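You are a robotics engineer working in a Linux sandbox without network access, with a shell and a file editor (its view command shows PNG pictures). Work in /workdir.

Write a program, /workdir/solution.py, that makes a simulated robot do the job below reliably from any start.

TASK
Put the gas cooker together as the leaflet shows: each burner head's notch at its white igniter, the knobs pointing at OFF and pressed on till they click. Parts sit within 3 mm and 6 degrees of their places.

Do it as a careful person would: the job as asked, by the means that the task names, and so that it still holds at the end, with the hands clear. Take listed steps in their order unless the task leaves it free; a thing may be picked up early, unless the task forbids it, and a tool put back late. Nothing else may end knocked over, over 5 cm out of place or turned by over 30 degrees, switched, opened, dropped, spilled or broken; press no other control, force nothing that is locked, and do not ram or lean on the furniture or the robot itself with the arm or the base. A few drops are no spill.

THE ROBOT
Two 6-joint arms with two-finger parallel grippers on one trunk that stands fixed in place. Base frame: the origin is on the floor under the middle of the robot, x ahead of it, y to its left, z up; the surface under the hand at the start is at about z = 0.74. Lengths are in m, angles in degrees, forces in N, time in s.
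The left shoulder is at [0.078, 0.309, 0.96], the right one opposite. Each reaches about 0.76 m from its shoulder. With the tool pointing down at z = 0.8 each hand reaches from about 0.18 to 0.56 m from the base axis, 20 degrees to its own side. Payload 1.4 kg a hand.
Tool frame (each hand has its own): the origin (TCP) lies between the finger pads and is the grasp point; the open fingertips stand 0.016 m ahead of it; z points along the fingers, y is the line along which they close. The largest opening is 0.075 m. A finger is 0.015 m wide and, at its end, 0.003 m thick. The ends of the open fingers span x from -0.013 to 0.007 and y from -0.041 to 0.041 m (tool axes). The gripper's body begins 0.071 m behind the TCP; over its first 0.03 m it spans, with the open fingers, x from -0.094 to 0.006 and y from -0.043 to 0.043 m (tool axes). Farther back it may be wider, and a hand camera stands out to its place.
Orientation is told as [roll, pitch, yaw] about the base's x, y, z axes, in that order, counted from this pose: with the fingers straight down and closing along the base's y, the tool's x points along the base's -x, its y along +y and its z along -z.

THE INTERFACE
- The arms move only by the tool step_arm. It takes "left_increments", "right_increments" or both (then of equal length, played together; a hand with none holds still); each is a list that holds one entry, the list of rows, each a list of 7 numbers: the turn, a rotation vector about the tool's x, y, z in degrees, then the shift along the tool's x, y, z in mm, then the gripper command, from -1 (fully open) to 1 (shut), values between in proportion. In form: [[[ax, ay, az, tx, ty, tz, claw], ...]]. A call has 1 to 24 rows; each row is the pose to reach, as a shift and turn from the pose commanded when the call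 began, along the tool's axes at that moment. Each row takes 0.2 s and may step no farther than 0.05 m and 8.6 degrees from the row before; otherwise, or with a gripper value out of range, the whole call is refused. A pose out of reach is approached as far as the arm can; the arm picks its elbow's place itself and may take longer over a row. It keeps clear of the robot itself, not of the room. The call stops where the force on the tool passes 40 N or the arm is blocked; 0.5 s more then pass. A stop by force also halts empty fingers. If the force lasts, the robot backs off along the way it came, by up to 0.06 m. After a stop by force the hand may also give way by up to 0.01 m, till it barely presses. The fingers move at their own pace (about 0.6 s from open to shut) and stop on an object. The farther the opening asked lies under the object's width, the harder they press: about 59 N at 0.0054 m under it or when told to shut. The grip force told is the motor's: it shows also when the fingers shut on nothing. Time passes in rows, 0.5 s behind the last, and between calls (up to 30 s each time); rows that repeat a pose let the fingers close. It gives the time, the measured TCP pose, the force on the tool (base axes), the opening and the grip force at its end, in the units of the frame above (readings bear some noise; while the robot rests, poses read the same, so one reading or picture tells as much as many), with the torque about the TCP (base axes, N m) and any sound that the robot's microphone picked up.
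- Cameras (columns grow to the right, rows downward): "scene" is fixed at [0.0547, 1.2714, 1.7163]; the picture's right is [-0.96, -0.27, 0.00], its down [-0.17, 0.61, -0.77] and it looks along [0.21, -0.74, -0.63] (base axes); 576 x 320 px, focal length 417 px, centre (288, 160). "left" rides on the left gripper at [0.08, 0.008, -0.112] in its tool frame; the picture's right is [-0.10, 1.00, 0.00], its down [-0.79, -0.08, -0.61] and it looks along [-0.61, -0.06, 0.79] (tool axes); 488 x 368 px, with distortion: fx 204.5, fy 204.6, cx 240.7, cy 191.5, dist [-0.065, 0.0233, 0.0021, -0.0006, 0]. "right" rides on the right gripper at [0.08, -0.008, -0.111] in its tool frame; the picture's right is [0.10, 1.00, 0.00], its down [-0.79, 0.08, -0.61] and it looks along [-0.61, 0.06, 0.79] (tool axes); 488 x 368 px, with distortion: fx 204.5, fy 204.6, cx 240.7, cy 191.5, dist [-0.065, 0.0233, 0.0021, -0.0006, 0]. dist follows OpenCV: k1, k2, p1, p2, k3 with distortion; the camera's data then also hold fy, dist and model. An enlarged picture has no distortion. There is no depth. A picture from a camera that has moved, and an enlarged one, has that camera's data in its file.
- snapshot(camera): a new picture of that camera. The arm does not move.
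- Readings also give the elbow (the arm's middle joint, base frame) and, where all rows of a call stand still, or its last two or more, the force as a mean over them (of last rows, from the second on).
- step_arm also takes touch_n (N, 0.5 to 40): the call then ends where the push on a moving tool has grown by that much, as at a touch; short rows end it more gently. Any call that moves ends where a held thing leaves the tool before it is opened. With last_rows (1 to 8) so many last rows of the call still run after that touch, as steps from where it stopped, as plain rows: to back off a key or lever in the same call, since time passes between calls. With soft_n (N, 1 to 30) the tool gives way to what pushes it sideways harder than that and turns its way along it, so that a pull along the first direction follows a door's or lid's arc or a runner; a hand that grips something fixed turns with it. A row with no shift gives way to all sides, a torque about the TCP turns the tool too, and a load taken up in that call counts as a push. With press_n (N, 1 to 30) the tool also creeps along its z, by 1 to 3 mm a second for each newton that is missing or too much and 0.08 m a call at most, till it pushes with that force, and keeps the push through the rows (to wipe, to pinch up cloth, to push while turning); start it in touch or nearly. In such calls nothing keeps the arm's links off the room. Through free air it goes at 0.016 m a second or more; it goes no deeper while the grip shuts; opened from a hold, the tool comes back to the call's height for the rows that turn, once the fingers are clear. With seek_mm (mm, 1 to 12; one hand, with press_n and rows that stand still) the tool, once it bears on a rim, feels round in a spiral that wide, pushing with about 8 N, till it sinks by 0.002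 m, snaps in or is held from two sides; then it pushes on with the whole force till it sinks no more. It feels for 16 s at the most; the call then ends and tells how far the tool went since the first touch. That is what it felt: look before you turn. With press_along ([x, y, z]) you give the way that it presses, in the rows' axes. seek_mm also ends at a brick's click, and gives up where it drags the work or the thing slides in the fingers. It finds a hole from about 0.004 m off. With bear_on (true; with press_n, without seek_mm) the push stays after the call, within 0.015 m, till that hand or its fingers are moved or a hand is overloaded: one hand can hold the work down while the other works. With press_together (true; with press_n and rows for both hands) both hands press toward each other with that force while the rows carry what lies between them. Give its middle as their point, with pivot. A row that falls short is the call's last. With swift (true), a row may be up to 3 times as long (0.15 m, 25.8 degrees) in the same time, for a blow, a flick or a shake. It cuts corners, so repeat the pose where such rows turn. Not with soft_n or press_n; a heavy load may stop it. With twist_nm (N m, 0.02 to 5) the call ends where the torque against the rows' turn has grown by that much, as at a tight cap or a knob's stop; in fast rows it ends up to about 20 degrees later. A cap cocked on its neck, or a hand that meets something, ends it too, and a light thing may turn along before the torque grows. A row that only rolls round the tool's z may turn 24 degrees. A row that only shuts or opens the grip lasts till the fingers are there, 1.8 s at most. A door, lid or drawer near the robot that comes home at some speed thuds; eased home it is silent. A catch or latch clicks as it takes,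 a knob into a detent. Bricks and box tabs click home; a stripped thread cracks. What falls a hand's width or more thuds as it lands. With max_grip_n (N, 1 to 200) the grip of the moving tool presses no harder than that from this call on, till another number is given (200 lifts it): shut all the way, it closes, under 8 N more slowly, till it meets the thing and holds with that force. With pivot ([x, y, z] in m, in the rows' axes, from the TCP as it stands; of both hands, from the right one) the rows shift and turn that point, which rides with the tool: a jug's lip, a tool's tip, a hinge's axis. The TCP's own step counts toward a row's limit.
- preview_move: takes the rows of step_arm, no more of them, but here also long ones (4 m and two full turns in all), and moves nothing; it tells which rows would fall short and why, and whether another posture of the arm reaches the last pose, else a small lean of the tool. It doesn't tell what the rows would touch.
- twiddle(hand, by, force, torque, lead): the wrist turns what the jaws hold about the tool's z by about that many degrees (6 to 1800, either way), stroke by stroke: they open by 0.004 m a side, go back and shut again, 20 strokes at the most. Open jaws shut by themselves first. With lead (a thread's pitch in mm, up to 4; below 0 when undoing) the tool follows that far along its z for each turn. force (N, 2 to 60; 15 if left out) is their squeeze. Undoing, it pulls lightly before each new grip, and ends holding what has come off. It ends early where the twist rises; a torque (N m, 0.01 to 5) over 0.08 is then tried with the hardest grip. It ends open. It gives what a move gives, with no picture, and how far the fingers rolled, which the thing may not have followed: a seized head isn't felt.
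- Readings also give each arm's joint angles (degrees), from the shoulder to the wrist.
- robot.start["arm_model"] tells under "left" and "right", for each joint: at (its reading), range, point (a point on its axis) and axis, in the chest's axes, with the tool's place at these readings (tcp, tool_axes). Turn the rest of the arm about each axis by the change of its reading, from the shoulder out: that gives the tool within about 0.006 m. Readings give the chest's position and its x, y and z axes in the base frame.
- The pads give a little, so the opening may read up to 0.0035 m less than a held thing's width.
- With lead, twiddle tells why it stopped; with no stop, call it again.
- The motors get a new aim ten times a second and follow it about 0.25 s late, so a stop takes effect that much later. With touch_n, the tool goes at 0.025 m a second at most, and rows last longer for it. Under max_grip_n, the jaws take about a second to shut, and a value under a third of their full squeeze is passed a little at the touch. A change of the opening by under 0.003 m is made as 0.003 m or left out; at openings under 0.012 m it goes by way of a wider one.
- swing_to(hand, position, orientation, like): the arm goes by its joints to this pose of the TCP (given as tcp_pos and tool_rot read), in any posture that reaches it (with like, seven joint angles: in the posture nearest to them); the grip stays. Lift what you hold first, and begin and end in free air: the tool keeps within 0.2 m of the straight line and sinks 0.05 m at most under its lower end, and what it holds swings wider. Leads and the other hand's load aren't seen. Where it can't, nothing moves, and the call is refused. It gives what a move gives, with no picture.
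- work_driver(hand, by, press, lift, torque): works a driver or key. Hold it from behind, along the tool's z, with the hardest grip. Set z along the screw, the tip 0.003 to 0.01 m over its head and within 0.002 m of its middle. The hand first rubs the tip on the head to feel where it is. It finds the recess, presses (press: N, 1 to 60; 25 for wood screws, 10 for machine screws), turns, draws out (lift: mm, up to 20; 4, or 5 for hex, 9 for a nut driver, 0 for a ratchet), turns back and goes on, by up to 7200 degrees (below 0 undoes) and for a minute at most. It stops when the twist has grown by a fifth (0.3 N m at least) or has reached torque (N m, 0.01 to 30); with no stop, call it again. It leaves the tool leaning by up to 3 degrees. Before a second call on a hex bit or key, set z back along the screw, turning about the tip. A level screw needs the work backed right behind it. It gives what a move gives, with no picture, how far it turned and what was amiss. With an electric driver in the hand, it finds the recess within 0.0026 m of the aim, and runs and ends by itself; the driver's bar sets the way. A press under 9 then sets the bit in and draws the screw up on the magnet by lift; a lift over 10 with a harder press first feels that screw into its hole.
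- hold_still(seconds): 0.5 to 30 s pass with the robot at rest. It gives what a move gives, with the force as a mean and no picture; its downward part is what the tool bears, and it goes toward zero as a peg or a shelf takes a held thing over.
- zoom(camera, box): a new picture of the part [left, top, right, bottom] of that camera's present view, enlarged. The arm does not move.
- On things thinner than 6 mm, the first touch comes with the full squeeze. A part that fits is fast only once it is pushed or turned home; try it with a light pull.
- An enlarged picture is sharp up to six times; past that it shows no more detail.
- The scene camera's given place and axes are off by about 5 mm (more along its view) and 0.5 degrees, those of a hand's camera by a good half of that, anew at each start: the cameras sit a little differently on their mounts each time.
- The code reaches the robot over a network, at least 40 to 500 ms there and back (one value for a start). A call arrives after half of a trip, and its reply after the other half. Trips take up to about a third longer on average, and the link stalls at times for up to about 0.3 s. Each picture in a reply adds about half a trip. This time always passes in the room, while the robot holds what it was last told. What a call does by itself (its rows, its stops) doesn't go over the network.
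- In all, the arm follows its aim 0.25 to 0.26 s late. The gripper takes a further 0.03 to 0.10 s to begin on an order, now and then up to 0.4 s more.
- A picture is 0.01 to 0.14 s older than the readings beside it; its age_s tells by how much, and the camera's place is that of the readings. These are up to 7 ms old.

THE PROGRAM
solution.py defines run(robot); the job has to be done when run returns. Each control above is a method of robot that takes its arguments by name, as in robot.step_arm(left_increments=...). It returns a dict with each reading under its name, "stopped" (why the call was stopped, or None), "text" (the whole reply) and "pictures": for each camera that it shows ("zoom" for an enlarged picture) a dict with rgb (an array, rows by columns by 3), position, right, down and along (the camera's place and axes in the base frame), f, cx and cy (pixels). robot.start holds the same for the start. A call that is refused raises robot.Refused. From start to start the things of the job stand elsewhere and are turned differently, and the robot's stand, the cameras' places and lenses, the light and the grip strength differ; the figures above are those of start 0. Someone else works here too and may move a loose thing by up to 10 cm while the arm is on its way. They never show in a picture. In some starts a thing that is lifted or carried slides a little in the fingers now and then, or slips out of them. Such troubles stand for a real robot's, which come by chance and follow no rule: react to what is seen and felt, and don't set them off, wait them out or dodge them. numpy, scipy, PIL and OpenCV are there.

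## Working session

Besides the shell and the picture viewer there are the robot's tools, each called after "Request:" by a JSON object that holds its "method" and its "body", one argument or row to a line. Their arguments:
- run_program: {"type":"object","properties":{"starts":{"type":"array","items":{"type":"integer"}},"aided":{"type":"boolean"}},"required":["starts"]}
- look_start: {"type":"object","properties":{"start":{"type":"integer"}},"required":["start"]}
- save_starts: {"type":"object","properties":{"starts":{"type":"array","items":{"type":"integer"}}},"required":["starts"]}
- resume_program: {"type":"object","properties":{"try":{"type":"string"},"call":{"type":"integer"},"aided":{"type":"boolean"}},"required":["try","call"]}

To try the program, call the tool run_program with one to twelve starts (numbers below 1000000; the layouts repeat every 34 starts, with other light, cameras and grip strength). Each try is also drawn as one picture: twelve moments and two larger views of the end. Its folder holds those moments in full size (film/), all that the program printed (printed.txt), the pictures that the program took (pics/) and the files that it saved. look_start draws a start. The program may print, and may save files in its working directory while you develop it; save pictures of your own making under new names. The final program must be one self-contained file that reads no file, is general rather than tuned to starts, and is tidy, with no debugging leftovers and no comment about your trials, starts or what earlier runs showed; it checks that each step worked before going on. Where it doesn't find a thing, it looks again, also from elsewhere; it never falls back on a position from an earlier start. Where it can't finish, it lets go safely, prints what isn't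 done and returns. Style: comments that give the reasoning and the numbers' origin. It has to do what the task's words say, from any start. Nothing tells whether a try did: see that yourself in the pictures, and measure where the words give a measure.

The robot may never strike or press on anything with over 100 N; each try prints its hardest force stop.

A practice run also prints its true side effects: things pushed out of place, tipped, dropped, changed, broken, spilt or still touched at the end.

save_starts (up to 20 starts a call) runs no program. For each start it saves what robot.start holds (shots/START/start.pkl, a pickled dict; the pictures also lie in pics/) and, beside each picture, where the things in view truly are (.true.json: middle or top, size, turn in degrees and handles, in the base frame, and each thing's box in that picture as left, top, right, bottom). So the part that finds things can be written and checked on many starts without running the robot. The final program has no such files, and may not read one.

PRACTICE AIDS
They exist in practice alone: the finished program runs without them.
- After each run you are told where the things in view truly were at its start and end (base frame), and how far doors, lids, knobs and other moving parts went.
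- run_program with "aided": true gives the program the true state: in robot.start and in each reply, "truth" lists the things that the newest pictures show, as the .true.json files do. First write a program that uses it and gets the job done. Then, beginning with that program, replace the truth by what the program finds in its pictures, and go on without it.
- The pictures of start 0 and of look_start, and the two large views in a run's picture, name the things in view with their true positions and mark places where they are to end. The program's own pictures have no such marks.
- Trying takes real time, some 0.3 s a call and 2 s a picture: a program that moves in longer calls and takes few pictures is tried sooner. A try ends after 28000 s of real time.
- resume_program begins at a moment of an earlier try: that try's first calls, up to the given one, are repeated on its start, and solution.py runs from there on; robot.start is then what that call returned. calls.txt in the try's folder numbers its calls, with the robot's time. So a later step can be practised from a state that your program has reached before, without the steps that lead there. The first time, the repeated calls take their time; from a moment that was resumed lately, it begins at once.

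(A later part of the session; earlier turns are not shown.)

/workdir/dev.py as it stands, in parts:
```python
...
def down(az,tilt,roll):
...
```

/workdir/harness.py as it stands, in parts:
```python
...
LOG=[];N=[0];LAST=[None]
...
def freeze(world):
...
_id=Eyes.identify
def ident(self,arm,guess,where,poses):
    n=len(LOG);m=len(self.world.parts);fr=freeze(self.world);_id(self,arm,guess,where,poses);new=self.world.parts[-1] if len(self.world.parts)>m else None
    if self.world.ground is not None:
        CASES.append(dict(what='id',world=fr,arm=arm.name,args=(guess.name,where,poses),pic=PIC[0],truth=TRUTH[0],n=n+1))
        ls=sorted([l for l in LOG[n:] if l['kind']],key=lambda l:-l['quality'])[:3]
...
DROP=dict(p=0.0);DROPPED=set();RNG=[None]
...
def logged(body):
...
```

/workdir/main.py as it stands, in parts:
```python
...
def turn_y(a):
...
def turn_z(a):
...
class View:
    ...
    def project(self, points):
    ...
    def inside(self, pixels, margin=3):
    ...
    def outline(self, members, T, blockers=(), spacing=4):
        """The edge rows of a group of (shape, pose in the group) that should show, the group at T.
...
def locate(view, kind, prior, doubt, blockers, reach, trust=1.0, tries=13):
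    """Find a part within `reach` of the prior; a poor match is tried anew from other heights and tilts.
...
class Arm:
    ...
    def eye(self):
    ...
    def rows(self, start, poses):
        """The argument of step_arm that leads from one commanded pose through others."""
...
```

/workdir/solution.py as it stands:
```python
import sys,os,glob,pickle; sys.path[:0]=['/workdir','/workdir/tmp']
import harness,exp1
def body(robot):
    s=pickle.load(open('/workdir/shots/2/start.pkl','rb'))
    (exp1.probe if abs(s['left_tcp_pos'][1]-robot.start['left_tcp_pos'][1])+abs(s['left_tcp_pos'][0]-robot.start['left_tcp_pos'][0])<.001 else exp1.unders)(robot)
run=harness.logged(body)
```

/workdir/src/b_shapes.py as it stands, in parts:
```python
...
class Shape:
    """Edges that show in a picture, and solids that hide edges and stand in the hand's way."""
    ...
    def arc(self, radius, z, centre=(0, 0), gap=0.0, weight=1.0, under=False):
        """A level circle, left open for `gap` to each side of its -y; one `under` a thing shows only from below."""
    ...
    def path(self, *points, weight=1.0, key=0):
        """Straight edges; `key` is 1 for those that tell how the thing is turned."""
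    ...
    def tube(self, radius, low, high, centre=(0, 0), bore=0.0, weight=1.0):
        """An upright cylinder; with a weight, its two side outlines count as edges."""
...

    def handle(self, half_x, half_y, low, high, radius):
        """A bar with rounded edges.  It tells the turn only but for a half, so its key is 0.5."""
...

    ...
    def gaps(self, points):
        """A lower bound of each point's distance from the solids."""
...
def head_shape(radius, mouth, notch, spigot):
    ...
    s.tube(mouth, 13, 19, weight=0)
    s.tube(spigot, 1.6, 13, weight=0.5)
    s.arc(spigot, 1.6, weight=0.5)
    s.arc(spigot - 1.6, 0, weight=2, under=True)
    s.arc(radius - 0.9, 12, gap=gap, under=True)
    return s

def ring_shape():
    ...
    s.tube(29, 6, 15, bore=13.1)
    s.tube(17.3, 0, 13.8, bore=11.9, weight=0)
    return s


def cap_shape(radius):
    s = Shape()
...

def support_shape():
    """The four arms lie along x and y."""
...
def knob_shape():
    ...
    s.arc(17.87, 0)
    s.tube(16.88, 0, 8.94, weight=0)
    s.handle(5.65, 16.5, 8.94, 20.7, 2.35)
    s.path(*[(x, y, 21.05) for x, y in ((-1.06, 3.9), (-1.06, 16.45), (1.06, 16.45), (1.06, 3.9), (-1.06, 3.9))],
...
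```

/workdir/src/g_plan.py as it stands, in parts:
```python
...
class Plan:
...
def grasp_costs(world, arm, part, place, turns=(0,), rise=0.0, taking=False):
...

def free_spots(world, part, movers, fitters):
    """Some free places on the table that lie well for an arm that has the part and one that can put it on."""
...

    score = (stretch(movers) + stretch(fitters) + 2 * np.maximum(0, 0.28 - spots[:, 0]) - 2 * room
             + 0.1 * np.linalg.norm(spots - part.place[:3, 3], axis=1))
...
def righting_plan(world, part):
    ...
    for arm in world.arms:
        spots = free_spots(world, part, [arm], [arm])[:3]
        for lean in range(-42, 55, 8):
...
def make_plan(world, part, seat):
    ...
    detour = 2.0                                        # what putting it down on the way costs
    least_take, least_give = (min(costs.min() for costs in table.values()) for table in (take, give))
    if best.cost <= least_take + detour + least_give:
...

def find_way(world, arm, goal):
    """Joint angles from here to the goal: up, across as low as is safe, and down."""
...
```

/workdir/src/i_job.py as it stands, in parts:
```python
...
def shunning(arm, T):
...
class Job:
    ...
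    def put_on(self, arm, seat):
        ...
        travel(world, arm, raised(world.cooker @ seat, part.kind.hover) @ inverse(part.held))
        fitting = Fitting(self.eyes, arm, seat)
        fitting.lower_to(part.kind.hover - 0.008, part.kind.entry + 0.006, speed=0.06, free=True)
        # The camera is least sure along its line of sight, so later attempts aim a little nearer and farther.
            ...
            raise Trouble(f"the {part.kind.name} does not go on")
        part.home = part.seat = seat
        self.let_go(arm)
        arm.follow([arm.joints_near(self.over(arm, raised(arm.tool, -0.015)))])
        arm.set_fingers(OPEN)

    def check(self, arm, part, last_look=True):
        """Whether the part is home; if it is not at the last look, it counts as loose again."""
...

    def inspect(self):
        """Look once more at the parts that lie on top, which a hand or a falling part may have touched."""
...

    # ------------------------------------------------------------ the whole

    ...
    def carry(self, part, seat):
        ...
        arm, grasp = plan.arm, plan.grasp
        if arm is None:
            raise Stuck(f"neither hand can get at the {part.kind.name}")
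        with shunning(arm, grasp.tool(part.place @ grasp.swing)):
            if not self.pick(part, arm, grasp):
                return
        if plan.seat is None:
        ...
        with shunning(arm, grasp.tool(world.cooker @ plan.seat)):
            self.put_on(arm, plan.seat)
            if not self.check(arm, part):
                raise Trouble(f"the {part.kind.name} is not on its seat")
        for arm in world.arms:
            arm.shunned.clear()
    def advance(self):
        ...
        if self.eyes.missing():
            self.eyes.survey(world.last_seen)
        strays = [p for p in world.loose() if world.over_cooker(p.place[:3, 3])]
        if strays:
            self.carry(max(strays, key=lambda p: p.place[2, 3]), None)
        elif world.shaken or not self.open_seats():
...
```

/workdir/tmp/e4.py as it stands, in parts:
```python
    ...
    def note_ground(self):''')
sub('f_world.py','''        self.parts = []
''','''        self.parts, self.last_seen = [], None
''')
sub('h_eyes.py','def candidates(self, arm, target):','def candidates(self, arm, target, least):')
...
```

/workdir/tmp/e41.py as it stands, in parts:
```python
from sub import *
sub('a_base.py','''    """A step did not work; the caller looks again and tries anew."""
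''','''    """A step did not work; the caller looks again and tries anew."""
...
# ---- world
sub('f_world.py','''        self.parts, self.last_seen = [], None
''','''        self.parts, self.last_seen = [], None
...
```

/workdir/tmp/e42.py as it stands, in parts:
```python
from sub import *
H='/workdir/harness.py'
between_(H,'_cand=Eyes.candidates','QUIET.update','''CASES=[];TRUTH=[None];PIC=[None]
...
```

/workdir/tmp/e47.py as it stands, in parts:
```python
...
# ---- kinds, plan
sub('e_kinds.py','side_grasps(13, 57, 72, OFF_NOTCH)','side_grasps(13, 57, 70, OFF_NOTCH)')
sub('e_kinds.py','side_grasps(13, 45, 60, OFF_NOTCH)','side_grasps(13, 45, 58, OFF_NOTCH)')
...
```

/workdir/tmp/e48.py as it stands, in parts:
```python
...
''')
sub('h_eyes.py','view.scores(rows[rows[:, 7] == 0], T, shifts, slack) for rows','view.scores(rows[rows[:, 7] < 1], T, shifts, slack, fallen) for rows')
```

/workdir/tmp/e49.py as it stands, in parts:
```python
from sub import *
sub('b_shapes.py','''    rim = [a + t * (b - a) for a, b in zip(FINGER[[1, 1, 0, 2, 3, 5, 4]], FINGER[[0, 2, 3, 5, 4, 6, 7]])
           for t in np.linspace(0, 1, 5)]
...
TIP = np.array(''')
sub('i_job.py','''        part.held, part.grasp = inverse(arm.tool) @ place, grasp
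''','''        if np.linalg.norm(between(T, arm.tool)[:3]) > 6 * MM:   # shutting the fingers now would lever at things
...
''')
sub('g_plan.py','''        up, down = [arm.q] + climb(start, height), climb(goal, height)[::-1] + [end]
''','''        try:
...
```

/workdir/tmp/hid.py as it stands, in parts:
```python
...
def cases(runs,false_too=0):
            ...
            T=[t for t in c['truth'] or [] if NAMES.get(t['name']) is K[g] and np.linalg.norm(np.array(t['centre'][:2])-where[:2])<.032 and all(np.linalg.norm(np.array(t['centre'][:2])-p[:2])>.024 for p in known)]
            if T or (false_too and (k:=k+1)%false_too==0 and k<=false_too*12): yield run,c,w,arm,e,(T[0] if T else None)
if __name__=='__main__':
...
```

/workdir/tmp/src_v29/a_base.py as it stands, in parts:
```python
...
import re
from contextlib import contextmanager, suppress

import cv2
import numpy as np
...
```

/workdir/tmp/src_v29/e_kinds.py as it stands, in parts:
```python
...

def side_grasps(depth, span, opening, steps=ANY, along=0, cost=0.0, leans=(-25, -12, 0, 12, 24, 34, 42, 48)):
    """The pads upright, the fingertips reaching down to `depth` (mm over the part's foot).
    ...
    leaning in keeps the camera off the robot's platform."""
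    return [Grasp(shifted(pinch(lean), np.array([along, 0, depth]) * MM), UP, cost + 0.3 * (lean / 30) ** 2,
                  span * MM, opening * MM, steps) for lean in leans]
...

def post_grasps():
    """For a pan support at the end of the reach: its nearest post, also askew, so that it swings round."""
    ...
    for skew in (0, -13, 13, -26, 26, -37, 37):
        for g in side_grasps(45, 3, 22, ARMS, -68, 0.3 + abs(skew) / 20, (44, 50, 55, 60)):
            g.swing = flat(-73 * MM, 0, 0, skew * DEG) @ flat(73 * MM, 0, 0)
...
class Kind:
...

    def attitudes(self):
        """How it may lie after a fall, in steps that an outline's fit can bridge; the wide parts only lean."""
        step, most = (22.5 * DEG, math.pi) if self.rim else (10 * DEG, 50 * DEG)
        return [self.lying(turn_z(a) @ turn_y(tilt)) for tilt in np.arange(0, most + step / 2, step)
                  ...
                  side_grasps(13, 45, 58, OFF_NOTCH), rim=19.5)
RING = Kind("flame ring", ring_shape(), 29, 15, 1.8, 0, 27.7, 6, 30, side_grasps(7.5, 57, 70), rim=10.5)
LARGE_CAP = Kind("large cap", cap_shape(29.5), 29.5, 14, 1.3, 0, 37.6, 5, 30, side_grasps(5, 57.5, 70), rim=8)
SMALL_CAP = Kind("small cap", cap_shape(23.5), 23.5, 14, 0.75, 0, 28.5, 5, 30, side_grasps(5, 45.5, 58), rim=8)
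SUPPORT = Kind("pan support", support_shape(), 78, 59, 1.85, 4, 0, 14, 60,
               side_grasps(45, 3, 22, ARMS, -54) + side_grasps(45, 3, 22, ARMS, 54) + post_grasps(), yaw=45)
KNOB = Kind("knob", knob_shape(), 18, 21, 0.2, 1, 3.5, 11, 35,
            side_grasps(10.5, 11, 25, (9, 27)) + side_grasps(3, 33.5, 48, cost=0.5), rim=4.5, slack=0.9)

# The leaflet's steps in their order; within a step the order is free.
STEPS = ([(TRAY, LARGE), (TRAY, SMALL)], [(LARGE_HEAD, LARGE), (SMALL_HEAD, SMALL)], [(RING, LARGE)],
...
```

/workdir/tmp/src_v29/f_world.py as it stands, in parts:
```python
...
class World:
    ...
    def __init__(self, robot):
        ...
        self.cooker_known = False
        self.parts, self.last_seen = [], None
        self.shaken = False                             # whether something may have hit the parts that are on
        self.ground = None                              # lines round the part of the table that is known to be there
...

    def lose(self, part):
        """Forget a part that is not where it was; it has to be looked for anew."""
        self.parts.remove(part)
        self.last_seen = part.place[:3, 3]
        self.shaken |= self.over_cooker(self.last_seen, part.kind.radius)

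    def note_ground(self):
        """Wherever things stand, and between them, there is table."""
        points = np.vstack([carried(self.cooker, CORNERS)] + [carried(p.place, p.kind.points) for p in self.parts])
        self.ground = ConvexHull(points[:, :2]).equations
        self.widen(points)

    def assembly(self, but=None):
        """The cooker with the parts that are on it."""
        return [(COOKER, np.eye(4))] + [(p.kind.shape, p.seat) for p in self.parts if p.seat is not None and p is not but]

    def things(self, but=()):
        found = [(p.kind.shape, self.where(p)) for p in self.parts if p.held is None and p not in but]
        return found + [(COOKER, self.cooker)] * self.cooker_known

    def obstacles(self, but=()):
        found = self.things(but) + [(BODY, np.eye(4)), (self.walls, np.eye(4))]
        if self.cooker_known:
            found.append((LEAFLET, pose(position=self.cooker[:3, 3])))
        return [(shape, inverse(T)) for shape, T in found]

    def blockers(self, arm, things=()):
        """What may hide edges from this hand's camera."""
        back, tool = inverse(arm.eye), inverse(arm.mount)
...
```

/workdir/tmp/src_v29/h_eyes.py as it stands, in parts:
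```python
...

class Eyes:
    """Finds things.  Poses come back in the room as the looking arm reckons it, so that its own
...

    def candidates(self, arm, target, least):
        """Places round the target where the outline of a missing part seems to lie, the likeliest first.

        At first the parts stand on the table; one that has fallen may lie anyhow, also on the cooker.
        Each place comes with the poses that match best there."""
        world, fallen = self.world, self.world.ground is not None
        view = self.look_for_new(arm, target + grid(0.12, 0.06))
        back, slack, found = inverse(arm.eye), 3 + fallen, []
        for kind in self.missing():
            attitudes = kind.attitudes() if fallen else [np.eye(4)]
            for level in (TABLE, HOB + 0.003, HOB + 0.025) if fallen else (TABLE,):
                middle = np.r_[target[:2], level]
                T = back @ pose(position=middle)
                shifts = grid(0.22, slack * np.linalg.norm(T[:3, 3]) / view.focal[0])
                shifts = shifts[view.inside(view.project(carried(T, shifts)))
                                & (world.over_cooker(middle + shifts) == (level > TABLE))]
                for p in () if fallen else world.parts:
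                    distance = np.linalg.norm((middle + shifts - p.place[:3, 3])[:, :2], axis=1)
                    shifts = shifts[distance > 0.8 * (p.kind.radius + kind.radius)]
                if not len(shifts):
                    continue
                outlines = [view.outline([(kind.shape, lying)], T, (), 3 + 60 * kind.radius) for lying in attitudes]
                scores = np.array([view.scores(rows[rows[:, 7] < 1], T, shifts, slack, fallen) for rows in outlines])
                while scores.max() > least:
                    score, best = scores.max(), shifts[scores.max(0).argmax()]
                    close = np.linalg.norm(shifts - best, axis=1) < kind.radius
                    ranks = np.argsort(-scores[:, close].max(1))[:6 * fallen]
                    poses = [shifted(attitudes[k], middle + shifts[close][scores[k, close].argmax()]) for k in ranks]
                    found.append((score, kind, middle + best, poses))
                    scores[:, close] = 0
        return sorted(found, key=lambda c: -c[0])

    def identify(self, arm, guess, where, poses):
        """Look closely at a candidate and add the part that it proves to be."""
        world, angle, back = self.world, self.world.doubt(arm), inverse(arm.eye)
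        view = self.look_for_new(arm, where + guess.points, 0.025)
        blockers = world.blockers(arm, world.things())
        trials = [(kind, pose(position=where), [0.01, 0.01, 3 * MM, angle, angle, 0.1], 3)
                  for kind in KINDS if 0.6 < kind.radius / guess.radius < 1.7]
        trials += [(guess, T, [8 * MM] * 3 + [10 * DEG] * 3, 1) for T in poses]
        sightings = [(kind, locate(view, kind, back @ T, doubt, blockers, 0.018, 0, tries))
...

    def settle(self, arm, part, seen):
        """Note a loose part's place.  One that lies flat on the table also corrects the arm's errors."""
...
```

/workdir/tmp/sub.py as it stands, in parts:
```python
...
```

```bash
cd /workdir; cat > tmp/e50.py <<'E'
from sub import *
# shapes
sub('b_shapes.py','''    def handle(self, half_x''','''    def spigot(self, radius, high, bore=0.0):
        """The chamfered boss under a part.  Its face tells a part that lies upside down."""
        self.tube(radius, 1.5, high, bore=bore, weight=0.5)
        self.arc(radius, 1.5, weight=0.5)
        self.arc(radius - 1.5, 0, weight=2, under=True)

    def handle(self, half_x''')
sub('b_shapes.py','''    s.tube(spigot, 1.6, 13, weight=0.5)
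    s.arc(spigot, 1.6, weight=0.5)
    s.arc(spigot - 1.6, 0, weight=2, under=True)
''','''    s.spigot(spigot, 13)
''')
sub('b_shapes.py','''    s.tube(17.3, 0, 13.8, bore=11.9, weight=0)
''','''    s.tube(16, 0, 13.8, bore=11.9, weight=0)
    s.spigot(17.5, 6, bore=11.9)
''')
between_('b_shapes.py','def cap_shape(radius):','def support_shape','''def cap_shape(radius, spigot):
    s = Shape()
    s.arc(radius, 12)
    s.arc(radius, 6)
    s.tube(radius, 6, 12)
    s.tube(radius / 2, 6, 14, weight=0)                 # the dome
    s.spigot(spigot, 6)
    return s


''')
sub('b_shapes.py','''    s.tube(16.88, 0, 8.94, weight=0)
''','''    s.arc(3, 0, weight=2, under=True)
    s.tube(16.88, 0, 8.94, weight=0)
''')
sub('e_kinds.py','''LARGE_CAP = Kind("large cap", cap_shape(29.5), 29.5, 14, 1.3, 0, 37.6, 5, 30, side_grasps(5, 57.5, 70), rim=8)
SMALL_CAP = Kind("small cap", cap_shape(23.5), 23.5, 14, 0.75, 0, 28.5, 5, 30, side_grasps(5, 45.5, 58), rim=8)
''','''LARGE_CAP = Kind("large cap", cap_shape(29.5, 11.5), 29.5, 14, 1.3, 0, 36.7, 5, 30, side_grasps(6, 57.5, 70), rim=9)
SMALL_CAP = Kind("small cap", cap_shape(23.5, 12.5), 23.5, 14, 0.75, 0, 27.7, 5, 30, side_grasps(6, 45.5, 58), rim=9)
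''')
sub('e_kinds.py','''rim=4.5, slack=0.9)
''','''rim=4.5, slack=0.9)
KNOB.points = np.vstack([KNOB.points * (1, 1, 9 / 21), KNOB.points * (5.65 / 18, 16.5 / 18, 1)])  # skirt and handle
''')
sub('e_kinds.py','''def side_grasps(depth, span, opening, steps=ANY, along=0, cost=0.0,''','''def side_grasps(depth, span, opening, steps=ANY, at=(0, 0), cost=0.0,''')
sub('e_kinds.py','np.array([along, 0, depth])','np.array([*at, depth])')
sub('e_kinds.py','ARMS, -68, 0.3','ARMS, (-68, 0), 0.3')
sub('e_kinds.py','side_grasps(45, 3, 22, ARMS, -54) + side_grasps(45, 3, 22, ARMS, 54) + post_grasps(), yaw=45)','''side_grasps(45, 3, 22, ARMS, (-54, 0)) + side_grasps(45, 3, 22, ARMS, (54, 0)) + post_grasps(), yaw=45)''')
sub('e_kinds.py','''def post_grasps():''','''def bore_grasps():
    """For a flame ring where the wide open hand does not fit: one finger in its bore."""
    return [g for side in (-1, 1) for g in side_grasps(9.5, 18.5, 32, ANY, (0, side * 19.5), 2, (-8, 6, 20))]


def post_grasps():''')
sub('e_kinds.py','''0, 27.7, 6, 30, side_grasps(7.5, 57, 70), rim=10.5)''','''0, 27.7, 6, 30,
            bore_grasps() + side_grasps(7.5, 57, 70), rim=10.5)''')
sub('e_kinds.py','''    def attitudes(self):
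        """How it may lie after a fall, in steps that an outline's fit can bridge; the wide parts only lean."""
''','''    @cached_property
    def attitudes(self):
        """How it may lie after a fall, in steps that an outline's fit can bridge; the wide parts only lean."""
''')
sub('a_base.py','from contextlib import contextmanager, suppress\n','from contextlib import contextmanager, suppress\nfrom functools import cached_property\n')
# plan
between_('g_plan.py','''    least_take, least_give =''','def find_way','''    least_give = min(costs.min() for costs in give.values())
    fitters = [arm for arm in world.arms if give[arm].min() < least_give + 0.5]
    for arm in sorted(world.arms, key=lambda a: take[a].min()):
        if take[arm].min() + detour + least_give >= best.cost:
            break
        for spot in free_spots(world, part, [arm], fitters):
            there = {a: grasp_costs(world, a, part, pose(position=spot), ANY) for a in {arm, *fitters}}
            for yaw in ANY:
                onward = min((np.roll(there[a], -yaw, 0) + give[a]).min() for a in fitters)
                total = take[arm] + np.roll(there[arm], -yaw, 0) + onward + detour
                step, v = np.unravel_index(np.argmin(total), total.shape)
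                if total[step, v] < best.cost:
                    best = Plan(total[step, v], arm, kind.grasps[v].turned(step), spot=flat(*spot) @ TURNS[yaw])
    return best


''')
sub('g_plan.py','def free_spots(world, part, movers, fitters):','def free_spots(world, part, mover, fitters):')
sub('g_plan.py','stretch(movers) + stretch','stretch([mover]) + stretch')
import re
for f in ('g_plan.py','i_job.py'):
    s=open('src/'+f).read();s=s.replace('free_spots(world, part, [arm], ','free_spots(world, part, arm, ');open('src/'+f,'w').write(s)
# eyes
between_('h_eyes.py','    def candidates(self','    def settle(self','''    def candidates(self, arm, target, least):
        """Places round the target where the outline of a missing part seems to lie, the likeliest first.

        At first the parts stand on the table; one that has fallen may lie anyhow, also on the cooker."""
        world, fallen = self.world, self.world.ground is not None
        view = self.look_for_new(arm, target + grid(0.12, 0.06))
        back, slack, found = inverse(arm.eye), 3 + fallen, []
        for kind in self.missing():
            for level in (TABLE, HOB + 0.003, HOB + 0.025) if fallen else (TABLE,):
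                middle = np.r_[target[:2], level]
                T = back @ pose(position=middle)
                shifts = grid(0.22, slack * np.linalg.norm(T[:3, 3]) / view.focal[0])
                shifts = shifts[view.inside(view.project(carried(T, shifts)))
                                & (world.over_cooker(middle + shifts) == (level > TABLE))]
                for p in () if fallen else world.parts:
                    distance = np.linalg.norm((middle + shifts - p.place[:3, 3])[:, :2], axis=1)
                    shifts = shifts[distance > 0.8 * (p.kind.radius + kind.radius)]
                if not len(shifts):
                    continue
                scores = attitude_scores(view, kind, T, shifts, slack, fallen).max(0)
                while scores.max() > least:
                    best = shifts[scores.argmax()]
                    found.append((scores.max(), kind, middle + best))
                    scores[np.linalg.norm(shifts - best, axis=1) < kind.radius] = 0
        return sorted(found, key=lambda c: -c[0])

    def identify(self, arm, guess, where):
        """Look closely at a candidate and add the part that it proves to be."""
        world, angle, back = self.world, self.world.doubt(arm), inverse(arm.eye)
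        view = self.look_for_new(arm, where + guess.points, 0.025)
        blockers = world.blockers(arm, world.things())
        trials = [(kind, pose(position=where), [0.01, 0.01, 3 * MM, angle, angle, 0.1], 3)
                  for kind in KINDS if 0.6 < kind.radius / guess.radius < 1.7]
        if world.ground is not None:
            shifts, T = grid(0.024, 2 * MM), back @ pose(position=where)
            slack = round(2 * MM * view.focal[0] / np.linalg.norm(T[:3, 3]))
            scores = attitude_scores(view, guess, T, shifts, max(slack, 3), True)
            trials += [(guess, shifted(guess.attitudes[k], where + shifts[scores[k].argmax()]),
                        [8 * MM] * 3 + [10 * DEG] * 3, 1) for k in np.argsort(-scores.max(1))[:8]]
        sightings = [(kind, locate(view, kind, back @ T, doubt, blockers, 0.006 * tries, 0, tries))
                     for kind, T, doubt, tries in trials]
        # A plain outline also fits a richer one, so the length of what matches decides.
        kind, seen = max(sightings, key=lambda s: s[1].length * (s[1].quality - 0.5) * (s[1].weakest > 0.25))
        if seen.quality > 0.63 and seen.weakest > 0.25 and kind in self.missing():
            part = Part(kind, arm.eye @ seen.place)
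            self.settle(arm, part, seen)
            world.parts.append(part)
            world.widen(carried(part.place, kind.points))

    def survey(self, near):
        """Look over the table and the cooker, beginning `near` a point, till no part is missing."""
        world = self.world
        targets = [np.array([x, y, TABLE]) for x in (0.28, 0.48, 0.68) for y in (-0.25, 0.03, 0.31, 0.59)]
        if world.ground is None:
            targets.sort(key=lambda t: np.linalg.norm(t - near) + world.over_cooker(t))
        else:
            targets = sorted([near, *targets], key=lambda t: np.linalg.norm((t - near)[:2]))
            targets = [np.array([*t[:2], HOB if world.over_cooker(t) else TABLE]) for t in targets]
        for swivel, shift, least in ((0, 0, 0.13), (0.4, (0.07, 0.1, 0), 0.08), (-0.4, (-0.07, -0.1, 0), 0.08)):
            for target in targets:
                arm, tried = world.nearest_arm(target + shift), []
                try:
                    self.face(arm, target + shift, swivel=swivel)
                except Trouble:
                    continue
                known = len(world.parts)
                for _, kind, where in self.candidates(arm, target + shift, least):
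                    taken = [(p.place[:3, 3], 0.8 * (p.kind.radius + kind.radius)) for p in world.parts[known:]]
                    taken += [(at, 0.02) for other, at in tried if 0.6 < kind.radius / other.radius < 1.7]
                    if len(tried) < 10 and kind in self.missing() and not (swivel == 0 and world.misleads(where)) and all(
                            np.linalg.norm(where - at) > room for at, room in taken):
                        tried.append((kind, where))
                        self.identify(arm, kind, where)
                if not self.missing():
                    return
        raise Stuck("these parts are not to be seen: " + ", ".join(kind.name for kind in self.missing()))

''')
sub('h_eyes.py','''class Eyes:''','''def attitude_scores(view, kind, T, shifts, slack, fallen):
    """How well a part's outline agrees with the picture at each shift from T, for each way that it may lie."""
    outlines = [view.outline([(kind.shape, lying)], T, (), slack + 60 * kind.radius)
                for lying in (kind.attitudes if fallen else [np.eye(4)])]
    return np.array([view.scores(rows[rows[:, 7] < 1], T, shifts, slack, fallen) for rows in outlines])


class Eyes:''')
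# world
sub('f_world.py','''        self.parts, self.last_seen = [], None
''','''        self.parts = []
        self.losses = []                                # the points where parts were lost, the latest last
''')
between_('f_world.py','    def lose(self, part):','    def note_ground','''    def lose(self, part):
        """Forget a part that is not where it was; it has to be looked for anew."""
        self.parts.remove(part)
        self.losses.append(carried(part.place, part.kind.height / 2 * UP))
        self.shaken |= self.over_cooker(self.losses[-1], part.kind.radius)

    def losses_at(self, point):
        return sum(np.linalg.norm((point - lost)[:2]) < 0.025 for lost in self.losses)

    def misleads(self, point):
        """Whether what looks like a fallen part there is more likely a drawing on the leaflet, or was no part before."""
        behind = LEAFLET.gaps(np.array([point - self.cooker[:3, 3]]))[0] < 0.01
        return bool(self.losses) and (self.losses_at(point) > 1 or (behind and np.linalg.norm(point - self.losses[-1]) > 0.15))

    def over(self, part):
        """The parts that were put on the same burner after this one."""
        return [p for p in self.parts if p.seat is not None and KINDS.index(p.kind) > KINDS.index(part.kind)
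                and np.linalg.norm((p.home - part.home)[:2, 3]) < 0.01]

    def unseat(self, part, found):
        """A part is not home but at `found` on the cooker, or gone.  It and all that is over it count as loose."""
        part.seat = part.seat if found is None else found
        for p in [part, *self.over(part)]:
            p.place, p.seat = self.where(p), None
        if found is None:
            self.lose(part)

''')
# job
between_('i_job.py','    def check(self, arm, part','    # ------------------------------------------------------------ the whole','''    def is_home(self, part, found):
        """Judge a sighting of a part that should be on its seat, and note it if it is good."""
        if found is None:
            return False
        miss = between(part.home, found)
        # The task allows 3 mm and 6 degrees; the rest is left for the measurement's error.  Beyond
        # that, a round part that lies level is in its recess, which leaves it less than 2 mm of play.
        if np.linalg.norm(miss[:3]) > 3.2 * MM or tilt_of(found) > 2.5 * DEG or abs(miss[5]) > 4.2 * DEG:
            return False
        part.seat = part.home @ flat(*miss[:2] * 0.7, 0, miss[5])
        return True

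    def examine(self, part, found=None):
        """Look at a part from up to three sides, till it is seen to be home; else note that it is not."""
        world, place = self.world, self.world.where(part)[:3, 3]
        arm, looks = world.nearest_arm(place), 0
        for swivel in (0, 0.5, -0.5):
            with suppress(Trouble):                     # not every view is within reach
                self.eyes.face(arm, place, HOB + 0.11, swivel)
                seen, looks = self.eyes.see_seated(arm, part), looks + 1
                if self.is_home(part, seen):
                    return True
                found = found if seen is None else seen
        if found is not None or (looks and not world.over(part)):
            world.unseat(part, found)
        return False

    def inspect(self):
        """Look once more at the parts that can be seen, which a hand or a falling part may have touched."""
        world = self.world
        for part in sorted(world.parts, key=lambda p: (KINDS.index(p.kind), world.where(p)[1, 3]), reverse=True):
            if part.seat is not None and part.kind is not KNOB:
                if part.kind is TRAY or all(p.kind is SUPPORT for p in world.over(part)):
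                    self.examine(part)
        world.shaken = False

    def hunt(self):
        """Find the parts that were lost.  One that was let fall over its seat may have dropped right in."""
        world, near = self.world, self.world.losses[-1]
        for kind, seat in self.open_seats():
            gap = np.linalg.norm(((world.cooker @ seat)[:3, 3] - near)[:2])
            if kind in self.eyes.missing() and kind is not KNOB and gap < 0.04:
                part = Part(kind, None)
                part.home = part.seat = seat
                world.parts.append(part)
                self.examine(part)
                break
        if self.eyes.missing():
            self.eyes.survey(near)

''')
between_('i_job.py','''        if arm is None:
            raise Stuck(f"neither''','''        with shunning(arm, grasp.tool(part.place''','''        if arm is None:
            world.lose(part)                            # it may have been misjudged
            failure = Stuck if world.losses_at(world.losses[-1]) > 3 else Trouble
            raise failure(f"neither hand can get at the {part.kind.name}")
''')
sub('i_job.py','''            self.put_on(arm, plan.seat)
            if not self.check(arm, part):
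                raise Trouble(f"the {part.kind.name} is not on its seat")
''','''            self.put_on(arm, plan.seat)
            self.check(arm, part)
''')
sub('i_job.py','''    def inspect(self):''','''    def check(self, arm, part):
        """See that the part just put on has stayed there."""
        found = None
        with suppress(Trouble):
            found = self.eyes.see_seated(arm, part)
        if self.is_home(part, found):
            return
        if part.kind is KNOB and arm.latched:           # it holds too fast to be turned or drawn off
            print("A knob has clicked on, but it is not seen to point at OFF.")
        elif not self.examine(part, found):
            raise Trouble(f"the {part.kind.name} is not seen on its seat")

    def inspect(self):''')
sub('i_job.py','''            self.eyes.survey(world.last_seen)
''','''            self.hunt()
''')
sub('i_job.py','key=lambda p: p.place[2, 3]), None)','key=lambda p: carried(p.place, p.kind.points)[:, 2].max()), None)')
sub('i_job.py','''        fitting = Fitting(self.eyes, arm, seat)
''','''        world.shaken, shaken = True, world.shaken       # a fitting that fails may well have moved something
        fitting = Fitting(self.eyes, arm, seat)
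''')
sub('i_job.py','''        part.home = part.seat = seat
        self.let_go(arm)
''','''        part.home, part.seat, world.shaken = seat, seat, shaken
        self.let_go(arm)
''')
# harness
sub('/workdir/harness.py','''def ident(self,arm,guess,where,poses):
    n=len(LOG);m=len(self.world.parts);fr=freeze(self.world);_id(self,arm,guess,where,poses);''','''def ident(self,arm,guess,where):
    n=len(LOG);m=len(self.world.parts);fr=freeze(self.world);_id(self,arm,guess,where);''')
sub('/workdir/harness.py','args=(guess.name,where,poses)','args=(guess.name,where)')
E
export PYTHONPATH=$PYTHONPATH:tmp; python tmp/e50.py && ./build.sh && python tmp/hid.py 0 029_start1 029_start2 029_start3 029_start9 029_start16 029_start24 023_start29 | cut -c1-220
```

```text
MISS  029_start3 177 small head [0.64 0.12 0.81] true [0.649, 0.123, 0.818] 41 small_head:0.70/t41/L212/w0.16 small_head:0.55/t137/L185/w0.41 knob:0.31/t0/L122/w0.15
MISS  029_start3 448 large cap [0.64 0.21 0.83] true [0.629, 0.217, 0.846] 0 large_cap:0.58/t0/L26/w0.01 large_cap:0.55/t1/L27/w0.01 flame_ring:0.38/t0/L39/w0.01
MISS  029_start3 508 large cap [0.66 0.22 0.83] true [0.629, 0.217, 0.846] 0 knob:0.57/t0/L19/w0.00 large_cap:0.35/t1/L43/w0.01 large_cap:0.21/t178/L74/w0.01
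MISS  029_start3 634 large cap [0.61 0.24 0.81] true [0.629, 0.217, 0.846] 0 small_cap:0.42/t0/L53/w0.21 knob:0.23/t0/L53/w0.01 flame_ring:0.27/t0/L69/w0.02
MISS  029_start3 2375 flame ring [0.64 0.21 0.81] true [0.629, 0.217, 0.837] 0 small_cap:0.27/t0/L52/w0.05 large_cap:0.34/t0/L136/w0.17 flame_ring:0.27/t0/L171/w0.17
MISS  029_start3 2413 flame ring [0.62 0.21 0.83] true [0.629, 0.217, 0.837] 0 large_cap:0.61/t0/L204/w0.47 flame_ring:0.35/t93/L208/w0.26 flame_ring:0.33/t0/L292/w0.22
MISS  029_start3 2451 flame ring [0.6  0.21 0.81] true [0.629, 0.217, 0.837] 0 knob:0.32/t0/L62/w0.16 small_cap:0.26/t0/L57/w0.00 large_cap:0.25/t0/L88/w0.07
MISS  029_start3 2557 large head [0.6  0.21 0.83] true [0.629, 0.217, 0.823] 0 large_cap:0.30/t0/L170/w0.17 small_cap:0.22/t0/L138/w0.03 large_head:0.18/t134/L156/w0.14
MISS  029_start3 2677 large head [0.62 0.21 0.81] true [0.629, 0.217, 0.823] 0 small_cap:0.22/t0/L40/w0.00 knob:0.24/t0/L97/w0.07 large_cap:0.33/t0/L168/w0.22
MISS  029_start9 127 tray [0.54 0.23 0.83] true [0.526, 0.251, 0.814] 5 tray:0.76/t49/L375/w0.00 tray:0.28/t50/L167/w0.00 tray:0.20/t49/L170/w0.00
MISS  029_start9 834 knob [0.29 0.12 0.74] true [0.309, 0.116, 0.756] 20 knob:0.50/t64/L141/w0.22 knob:0.40/t0/L189/w0.29 knob:0.34/t21/L159/w0.08
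MISS  029_start9 890 knob [0.33 0.05 0.74] true [0.346, 0.048, 0.752] 133 knob:0.60/t133/L174/w0.35 knob:0.48/t86/L157/w0.25 knob:0.38/t68/L133/w0.17
MISS  029_start9 903 knob [0.34 0.03 0.74] true [0.346, 0.048, 0.752] 133 knob:0.59/t133/L181/w0.43 knob:0.51/t86/L158/w0.30 knob:0.38/t107/L186/w0.19
MISS  029_start9 994 knob [0.35 0.07 0.74] true [0.346, 0.048, 0.752] 133 knob:0.60/t133/L178/w0.43 knob:0.48/t85/L156/w0.28 knob:0.48/t85/L157/w0.25
MISS  029_start9 1139 knob [0.34 0.07 0.74] true [0.346, 0.048, 0.752] 133 knob:0.00/t113/L0/w0.00 knob:0.39/t77/L150/w0.28 knob:0.27/t0/L106/w0.03
MISS  029_start9 1152 knob [0.33 0.05 0.74] true [0.346, 0.048, 0.752] 133 knob:0.42/t84/L178/w0.14 knob:0.39/t138/L174/w0.25 knob:0.24/t89/L124/w0.08
ok 50 wrong 0 miss 16 false 0 of 66 149s
```

```bash
cd /workdir; cat > tmp/e51.py <<'E'
from sub import *
between_('e_kinds.py','''        return [self.lying(turn_z(a) @ turn_y(tilt))''','''

TRAY = ''','''        spins = (0, 60, 120) if self.shape.fillets else (0,)        # a handle looks different as it turns
        return [self.lying(turn_z(a) @ turn_y(tilt) @ turn_z(spin * DEG)) for tilt in np.arange(0, most + step / 2, step)
                for a in np.linspace(0, 2 * math.pi, max(1, round(2 * math.pi * math.sin(tilt) / step)), endpoint=False)
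                for spin in spins]
''')
E
export PYTHONPATH=$PYTHONPATH:tmp; python tmp/e51.py && ./build.sh; cat > tmp/hid2.py <<'E'
from hid import *
for run,c,w,arm,e,t in cases(sys.argv[2:],int(sys.argv[1])):
    g,where=c['args'][:2];m=len(w.parts);res=[];_l=main.locate
    if t is not None and g!='knob': continue
    def loc(view,kind,*a,**k):
        s=_l(view,kind,*a,**k);res.append((kind,s));return s
    main.locate=loc;e.identify(arm,K[g],where);main.locate=_l
    k,s=max(res,key=lambda r:r[1].length*(r[1].quality-.5)*(r[1].weakest>.25))
    if t is not None or (s.quality>.5 and s.weakest>.25): print('TRUE ' if t else 'false',run,c['n'],g,where,'leaflet' if LEAFLET.gaps(np.array([where-w.cooker[:3,3]]))[0]<.01 else '','%s:%.2f/t%.0f/L%.0f/w%.2f'%(k.name,s.quality,tilt_of(arm.eye@s.place)/DEG,s.length,s.weakest),flush=True)
E
sed -i 's/k<=false_too\*12/k<=false_too*70/' tmp/hid.py; (python tmp/hid2.py 1 029_start9 > tmp/o1.txt &) ; python tmp/hid2.py 2 029_start3 029_start16 023_start29 029_start2 > tmp/o2.txt; sleep 45; cat tmp/o1.txt tmp/o2.txt
```

```text
TRUE  029_start9 817 knob [0.26 0.13 0.74]  knob:0.80/t0/L191/w0.71
TRUE  029_start9 834 knob [0.29 0.12 0.74]  knob:0.79/t20/L178/w0.59
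TRUE  029_start9 890 knob [0.33 0.05 0.74]  knob:0.60/t133/L174/w0.35
TRUE  029_start9 903 knob [0.34 0.03 0.74]  knob:0.59/t133/L181/w0.43
TRUE  029_start9 994 knob [0.35 0.07 0.74]  large head:0.11/t0/L324/w0.05
false 029_start9 1021 knob [0.68 0.1  0.74] leaflet knob:0.50/t44/L59/w0.26
false 029_start9 1034 knob [0.58 0.06 0.83]  knob:0.60/t44/L125/w0.34
false 029_start9 1047 knob [ 0.67 -0.02  0.74] leaflet knob:0.63/t46/L85/w0.26
false 029_start9 1125 knob [0.6  0.09 0.81]  knob:0.65/t46/L64/w0.32
TRUE  029_start9 1139 knob [0.34 0.07 0.74]  large head:0.12/t0/L326/w0.09
TRUE  029_start9 1152 knob [0.33 0.05 0.74]  large head:0.12/t0/L354/w0.08
false 029_start9 1324 knob [0.59 0.03 0.83]  knob:0.54/t46/L109/w0.30
false 029_start9 1389 knob [0.73 0.02 0.74] leaflet knob:0.54/t132/L136/w0.40
false 029_start3 2825 large head [0.46 0.29 0.74]  large head:0.89/t112/L90/w0.30
false 023_start29 338 large head [ 0.47 -0.04  0.74]  large head:0.76/t179/L423/w0.68
TRUE  029_start2 437 knob [0.4  0.03 0.74]  knob:0.87/t0/L148/w0.71
```

```bash
cd /workdir; cat > tmp/e52.py <<'E'
from sub import *
sub('h_eyes.py','np.argsort(-scores.max(1))[:8]','np.argsort(-scores.max(1))[:10]')
sub('h_eyes.py','''        if seen.quality > 0.63 and seen.weakest > 0.25 and kind in self.missing():
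''','''        # A tumbled part shows its edges less well, but a match that is mostly hidden proves little.
        shown = seen.length / max(1, view.outline(kind.members, seen.place)[:, 6].sum())
        proven = seen.quality * shown ** 0.5 > 0.55 if fallen else seen.quality > 0.63
        if proven and seen.weakest > 0.25 and kind in self.missing():
''')
sub('h_eyes.py','''        blockers = world.blockers(arm, world.things())
        trials =''','''        blockers, fallen = world.blockers(arm, world.things()), world.ground is not None
        trials =''')
sub('h_eyes.py','''        if world.ground is not None:
            shifts, T =''','''        if fallen:
            shifts, T =''')
E
export PYTHONPATH=$PYTHONPATH:tmp; python tmp/e52.py && ./build.sh; (python tmp/hid.py 0 029_start1 029_start2 029_start9 029_start16 029_start24 023_start29 029_start23 023_start7| cut -c1-220 > tmp/o1.txt &) ; python tmp/plan.py 2 3 5 6 12 13 14 16 18 23 24 25 32 | cut -c1-300; cat tmp/o1.txt
```

```text
2 8s large head: R2.4* l0 e97/55 r-38/48 > L0.4 l24 e68/58 r-20/13 | small head: L3.0* l0 e126/86 r-49/58 > L0.9 l34 e122/66 r-25/21 | small cap: L1.9 l34 e144/69 r0/2
3 5s large head: R3.2* l12 e49/96 r-21/60 > L0.9 l34 e56/59 r-28/20 | flame ring: L1.9 l34 e98/62 r-11/2 | large cap: L1.9 l34 e145/60 r5/2 | small cap: L2.7 l48 e132/62 r3/2
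5 12s small head: L2.0* l0 e136/112 r-40/36 > L0.0 l0 e113/64 r-43/35 | knob: L2.7 l34 e130/67 r-80/22 | knob: R4.1* l12 e51/107 r-39/50 > L1.8 l34 e114/61 r-10/13
6 11s large head: R3.0* l0 e70/82 r61/-58 > L0.9 l34 e100/54 r23/-14 | small head: L3.3* l0 e107/95 r64/-48 > L1.2 l42 e141/65 r6/-4 | flame ring: L2.0 l34 e122/54 r4/4 | large cap: L2.0 l34 e147/52 r0/4 | small cap: L2.3 l42 e153/64 r-2/-4 | pan support: L3.4 l55 e53/89 r39/-39 | pan support: R3.1 
12 8s flame ring: L5.0 l6 e136/101 r28/2 | large cap: L2.4 l0 e148/92 r-61/0 | knob: L5.3* l25 e149/78 r-53/26 > L0.3 l12 e119/74 r-39/-8
13 12s pan support: L6.2 l55 e52/124 r-3/-40 | knob: L5.0* l12 e124/106 r7/-88 > L2.5 l34 e114/48 r78/-17 | knob: L4.7* l12 e146/97 r98/-3 > L2.1 l34 e151/49 r5/2
14 4s small head: L3.9* l12 e65/91 r-48/66 > L1.7 l48 e134/56 r-20/14 | flame ring: L2.3 l34 e126/49 r-1/-3 | large cap: L2.3 l42 e147/69 r-3/-2 | small cap: L2.7 l48 e132/60 r-3/-1 | pan support: L1.9 l48 e55/74 r22/42
16 5s large head: L1.8 l34 e49/51 r-94/34 | small head: L3.4* l0 e93/79 r-50/69 > L1.3 l42 e123/55 r-24/5 | flame ring: L1.9 l34 e113/61 r3/-4 | large cap: L2.2 l34 e67/60 r70/-4 | small cap: L2.3 l42 e138/54 r3/-2 | pan support: L2.1 l48 e57/83 r36/41
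18 4s small head: L3.3* l0 e96/109 r56/-54 > L1.2 l42 e151/59 r8/-8 | small cap: L2.3 l42 e143/59 r3/0 | pan support: L2.0 l48 e46/100 r6/34
23 9s small head: L2.5* l25 e125/82 r0/0 > L0.1 l12 e128/56 r0/-5 | flame ring: L2.6 l42 e54/130 r-7/-2 | large cap: L3.1 l12 e148/74 r59/-61 | knob: L7.2* l12 e148/122 r-51/78 > L0.5 l0 e122/109 r-78/-24
24 11s large head: R2.9* l24 e62/95 r19/-27 > L0.4 l24 e99/65 r29/-22 | pan support: L3.1 l55 e49/111 r-7/-39 | pan support: R2.4 l50 e115/55 r-24/-4
25 14s pan support: L1.9 l48 e57/108 r-1/49 | knob: L5.5* l12 e137/73 r112/8 > L2.6 l42 e144/63 r0/-13 | knob: L5.4* l12 e114/90 r-12/99 > L2.8 l42 e102/57 r-79/-3
32 7s large head: R2.5* l0 e94/55 r42/-54 > L0.4 l24 e121/60 r12/-20 | small head: L2.9* l0 e106/93 r-35/60 > L0.8 l34 e127/62 r-24/17 | small cap: L1.9 l34 e142/64 r-3/-1
```

```bash
cd /workdir; sleep 100; cat tmp/o1.txt; cat > dev_solution.py <<'E'
import sys; sys.path.insert(0,'/workdir')
import os,harness
DROPS={}
def body(robot):
    n=int(os.getcwd().split('start')[-1]) if 'start' in os.getcwd() else None
    print('cwd',os.getcwd(),'start',n)
    if n in DROPS: harness.DROP['p']=DROPS[n]
    harness.main.run(robot)
run=harness.logged(body)
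E
cp dev_solution.py solution.py; head -1 runs/029_start3/out.txt
```

```text
MISS  029_start9 127 tray [0.54 0.23 0.83] true [0.526, 0.251, 0.814] 5 tray:0.76/t49/L375/w0.00 tray:0.28/t50/L167/w0.00 tray:0.20/t49/L170/w0.00
MISS  029_start9 994 knob [0.35 0.07 0.74] true [0.346, 0.048, 0.752] 133 knob:0.98/t74/L15/w0.00 knob:0.48/t85/L156/w0.28 knob:0.48/t85/L157/w0.25
MISS  029_start9 1139 knob [0.34 0.07 0.74] true [0.346, 0.048, 0.752] 133 knob:0.37/t135/L161/w0.25 knob:0.27/t0/L106/w0.03 knob:0.23/t83/L109/w0.07
MISS  029_start9 1152 knob [0.33 0.05 0.74] true [0.346, 0.048, 0.752] 133 knob:0.43/t84/L174/w0.23 knob:0.42/t84/L178/w0.14 knob:0.35/t111/L108/w0.23
ok 55 wrong 0 miss 4 false 0 of 59 163s
cwd /workdir/runs/029_start3 start 3
```

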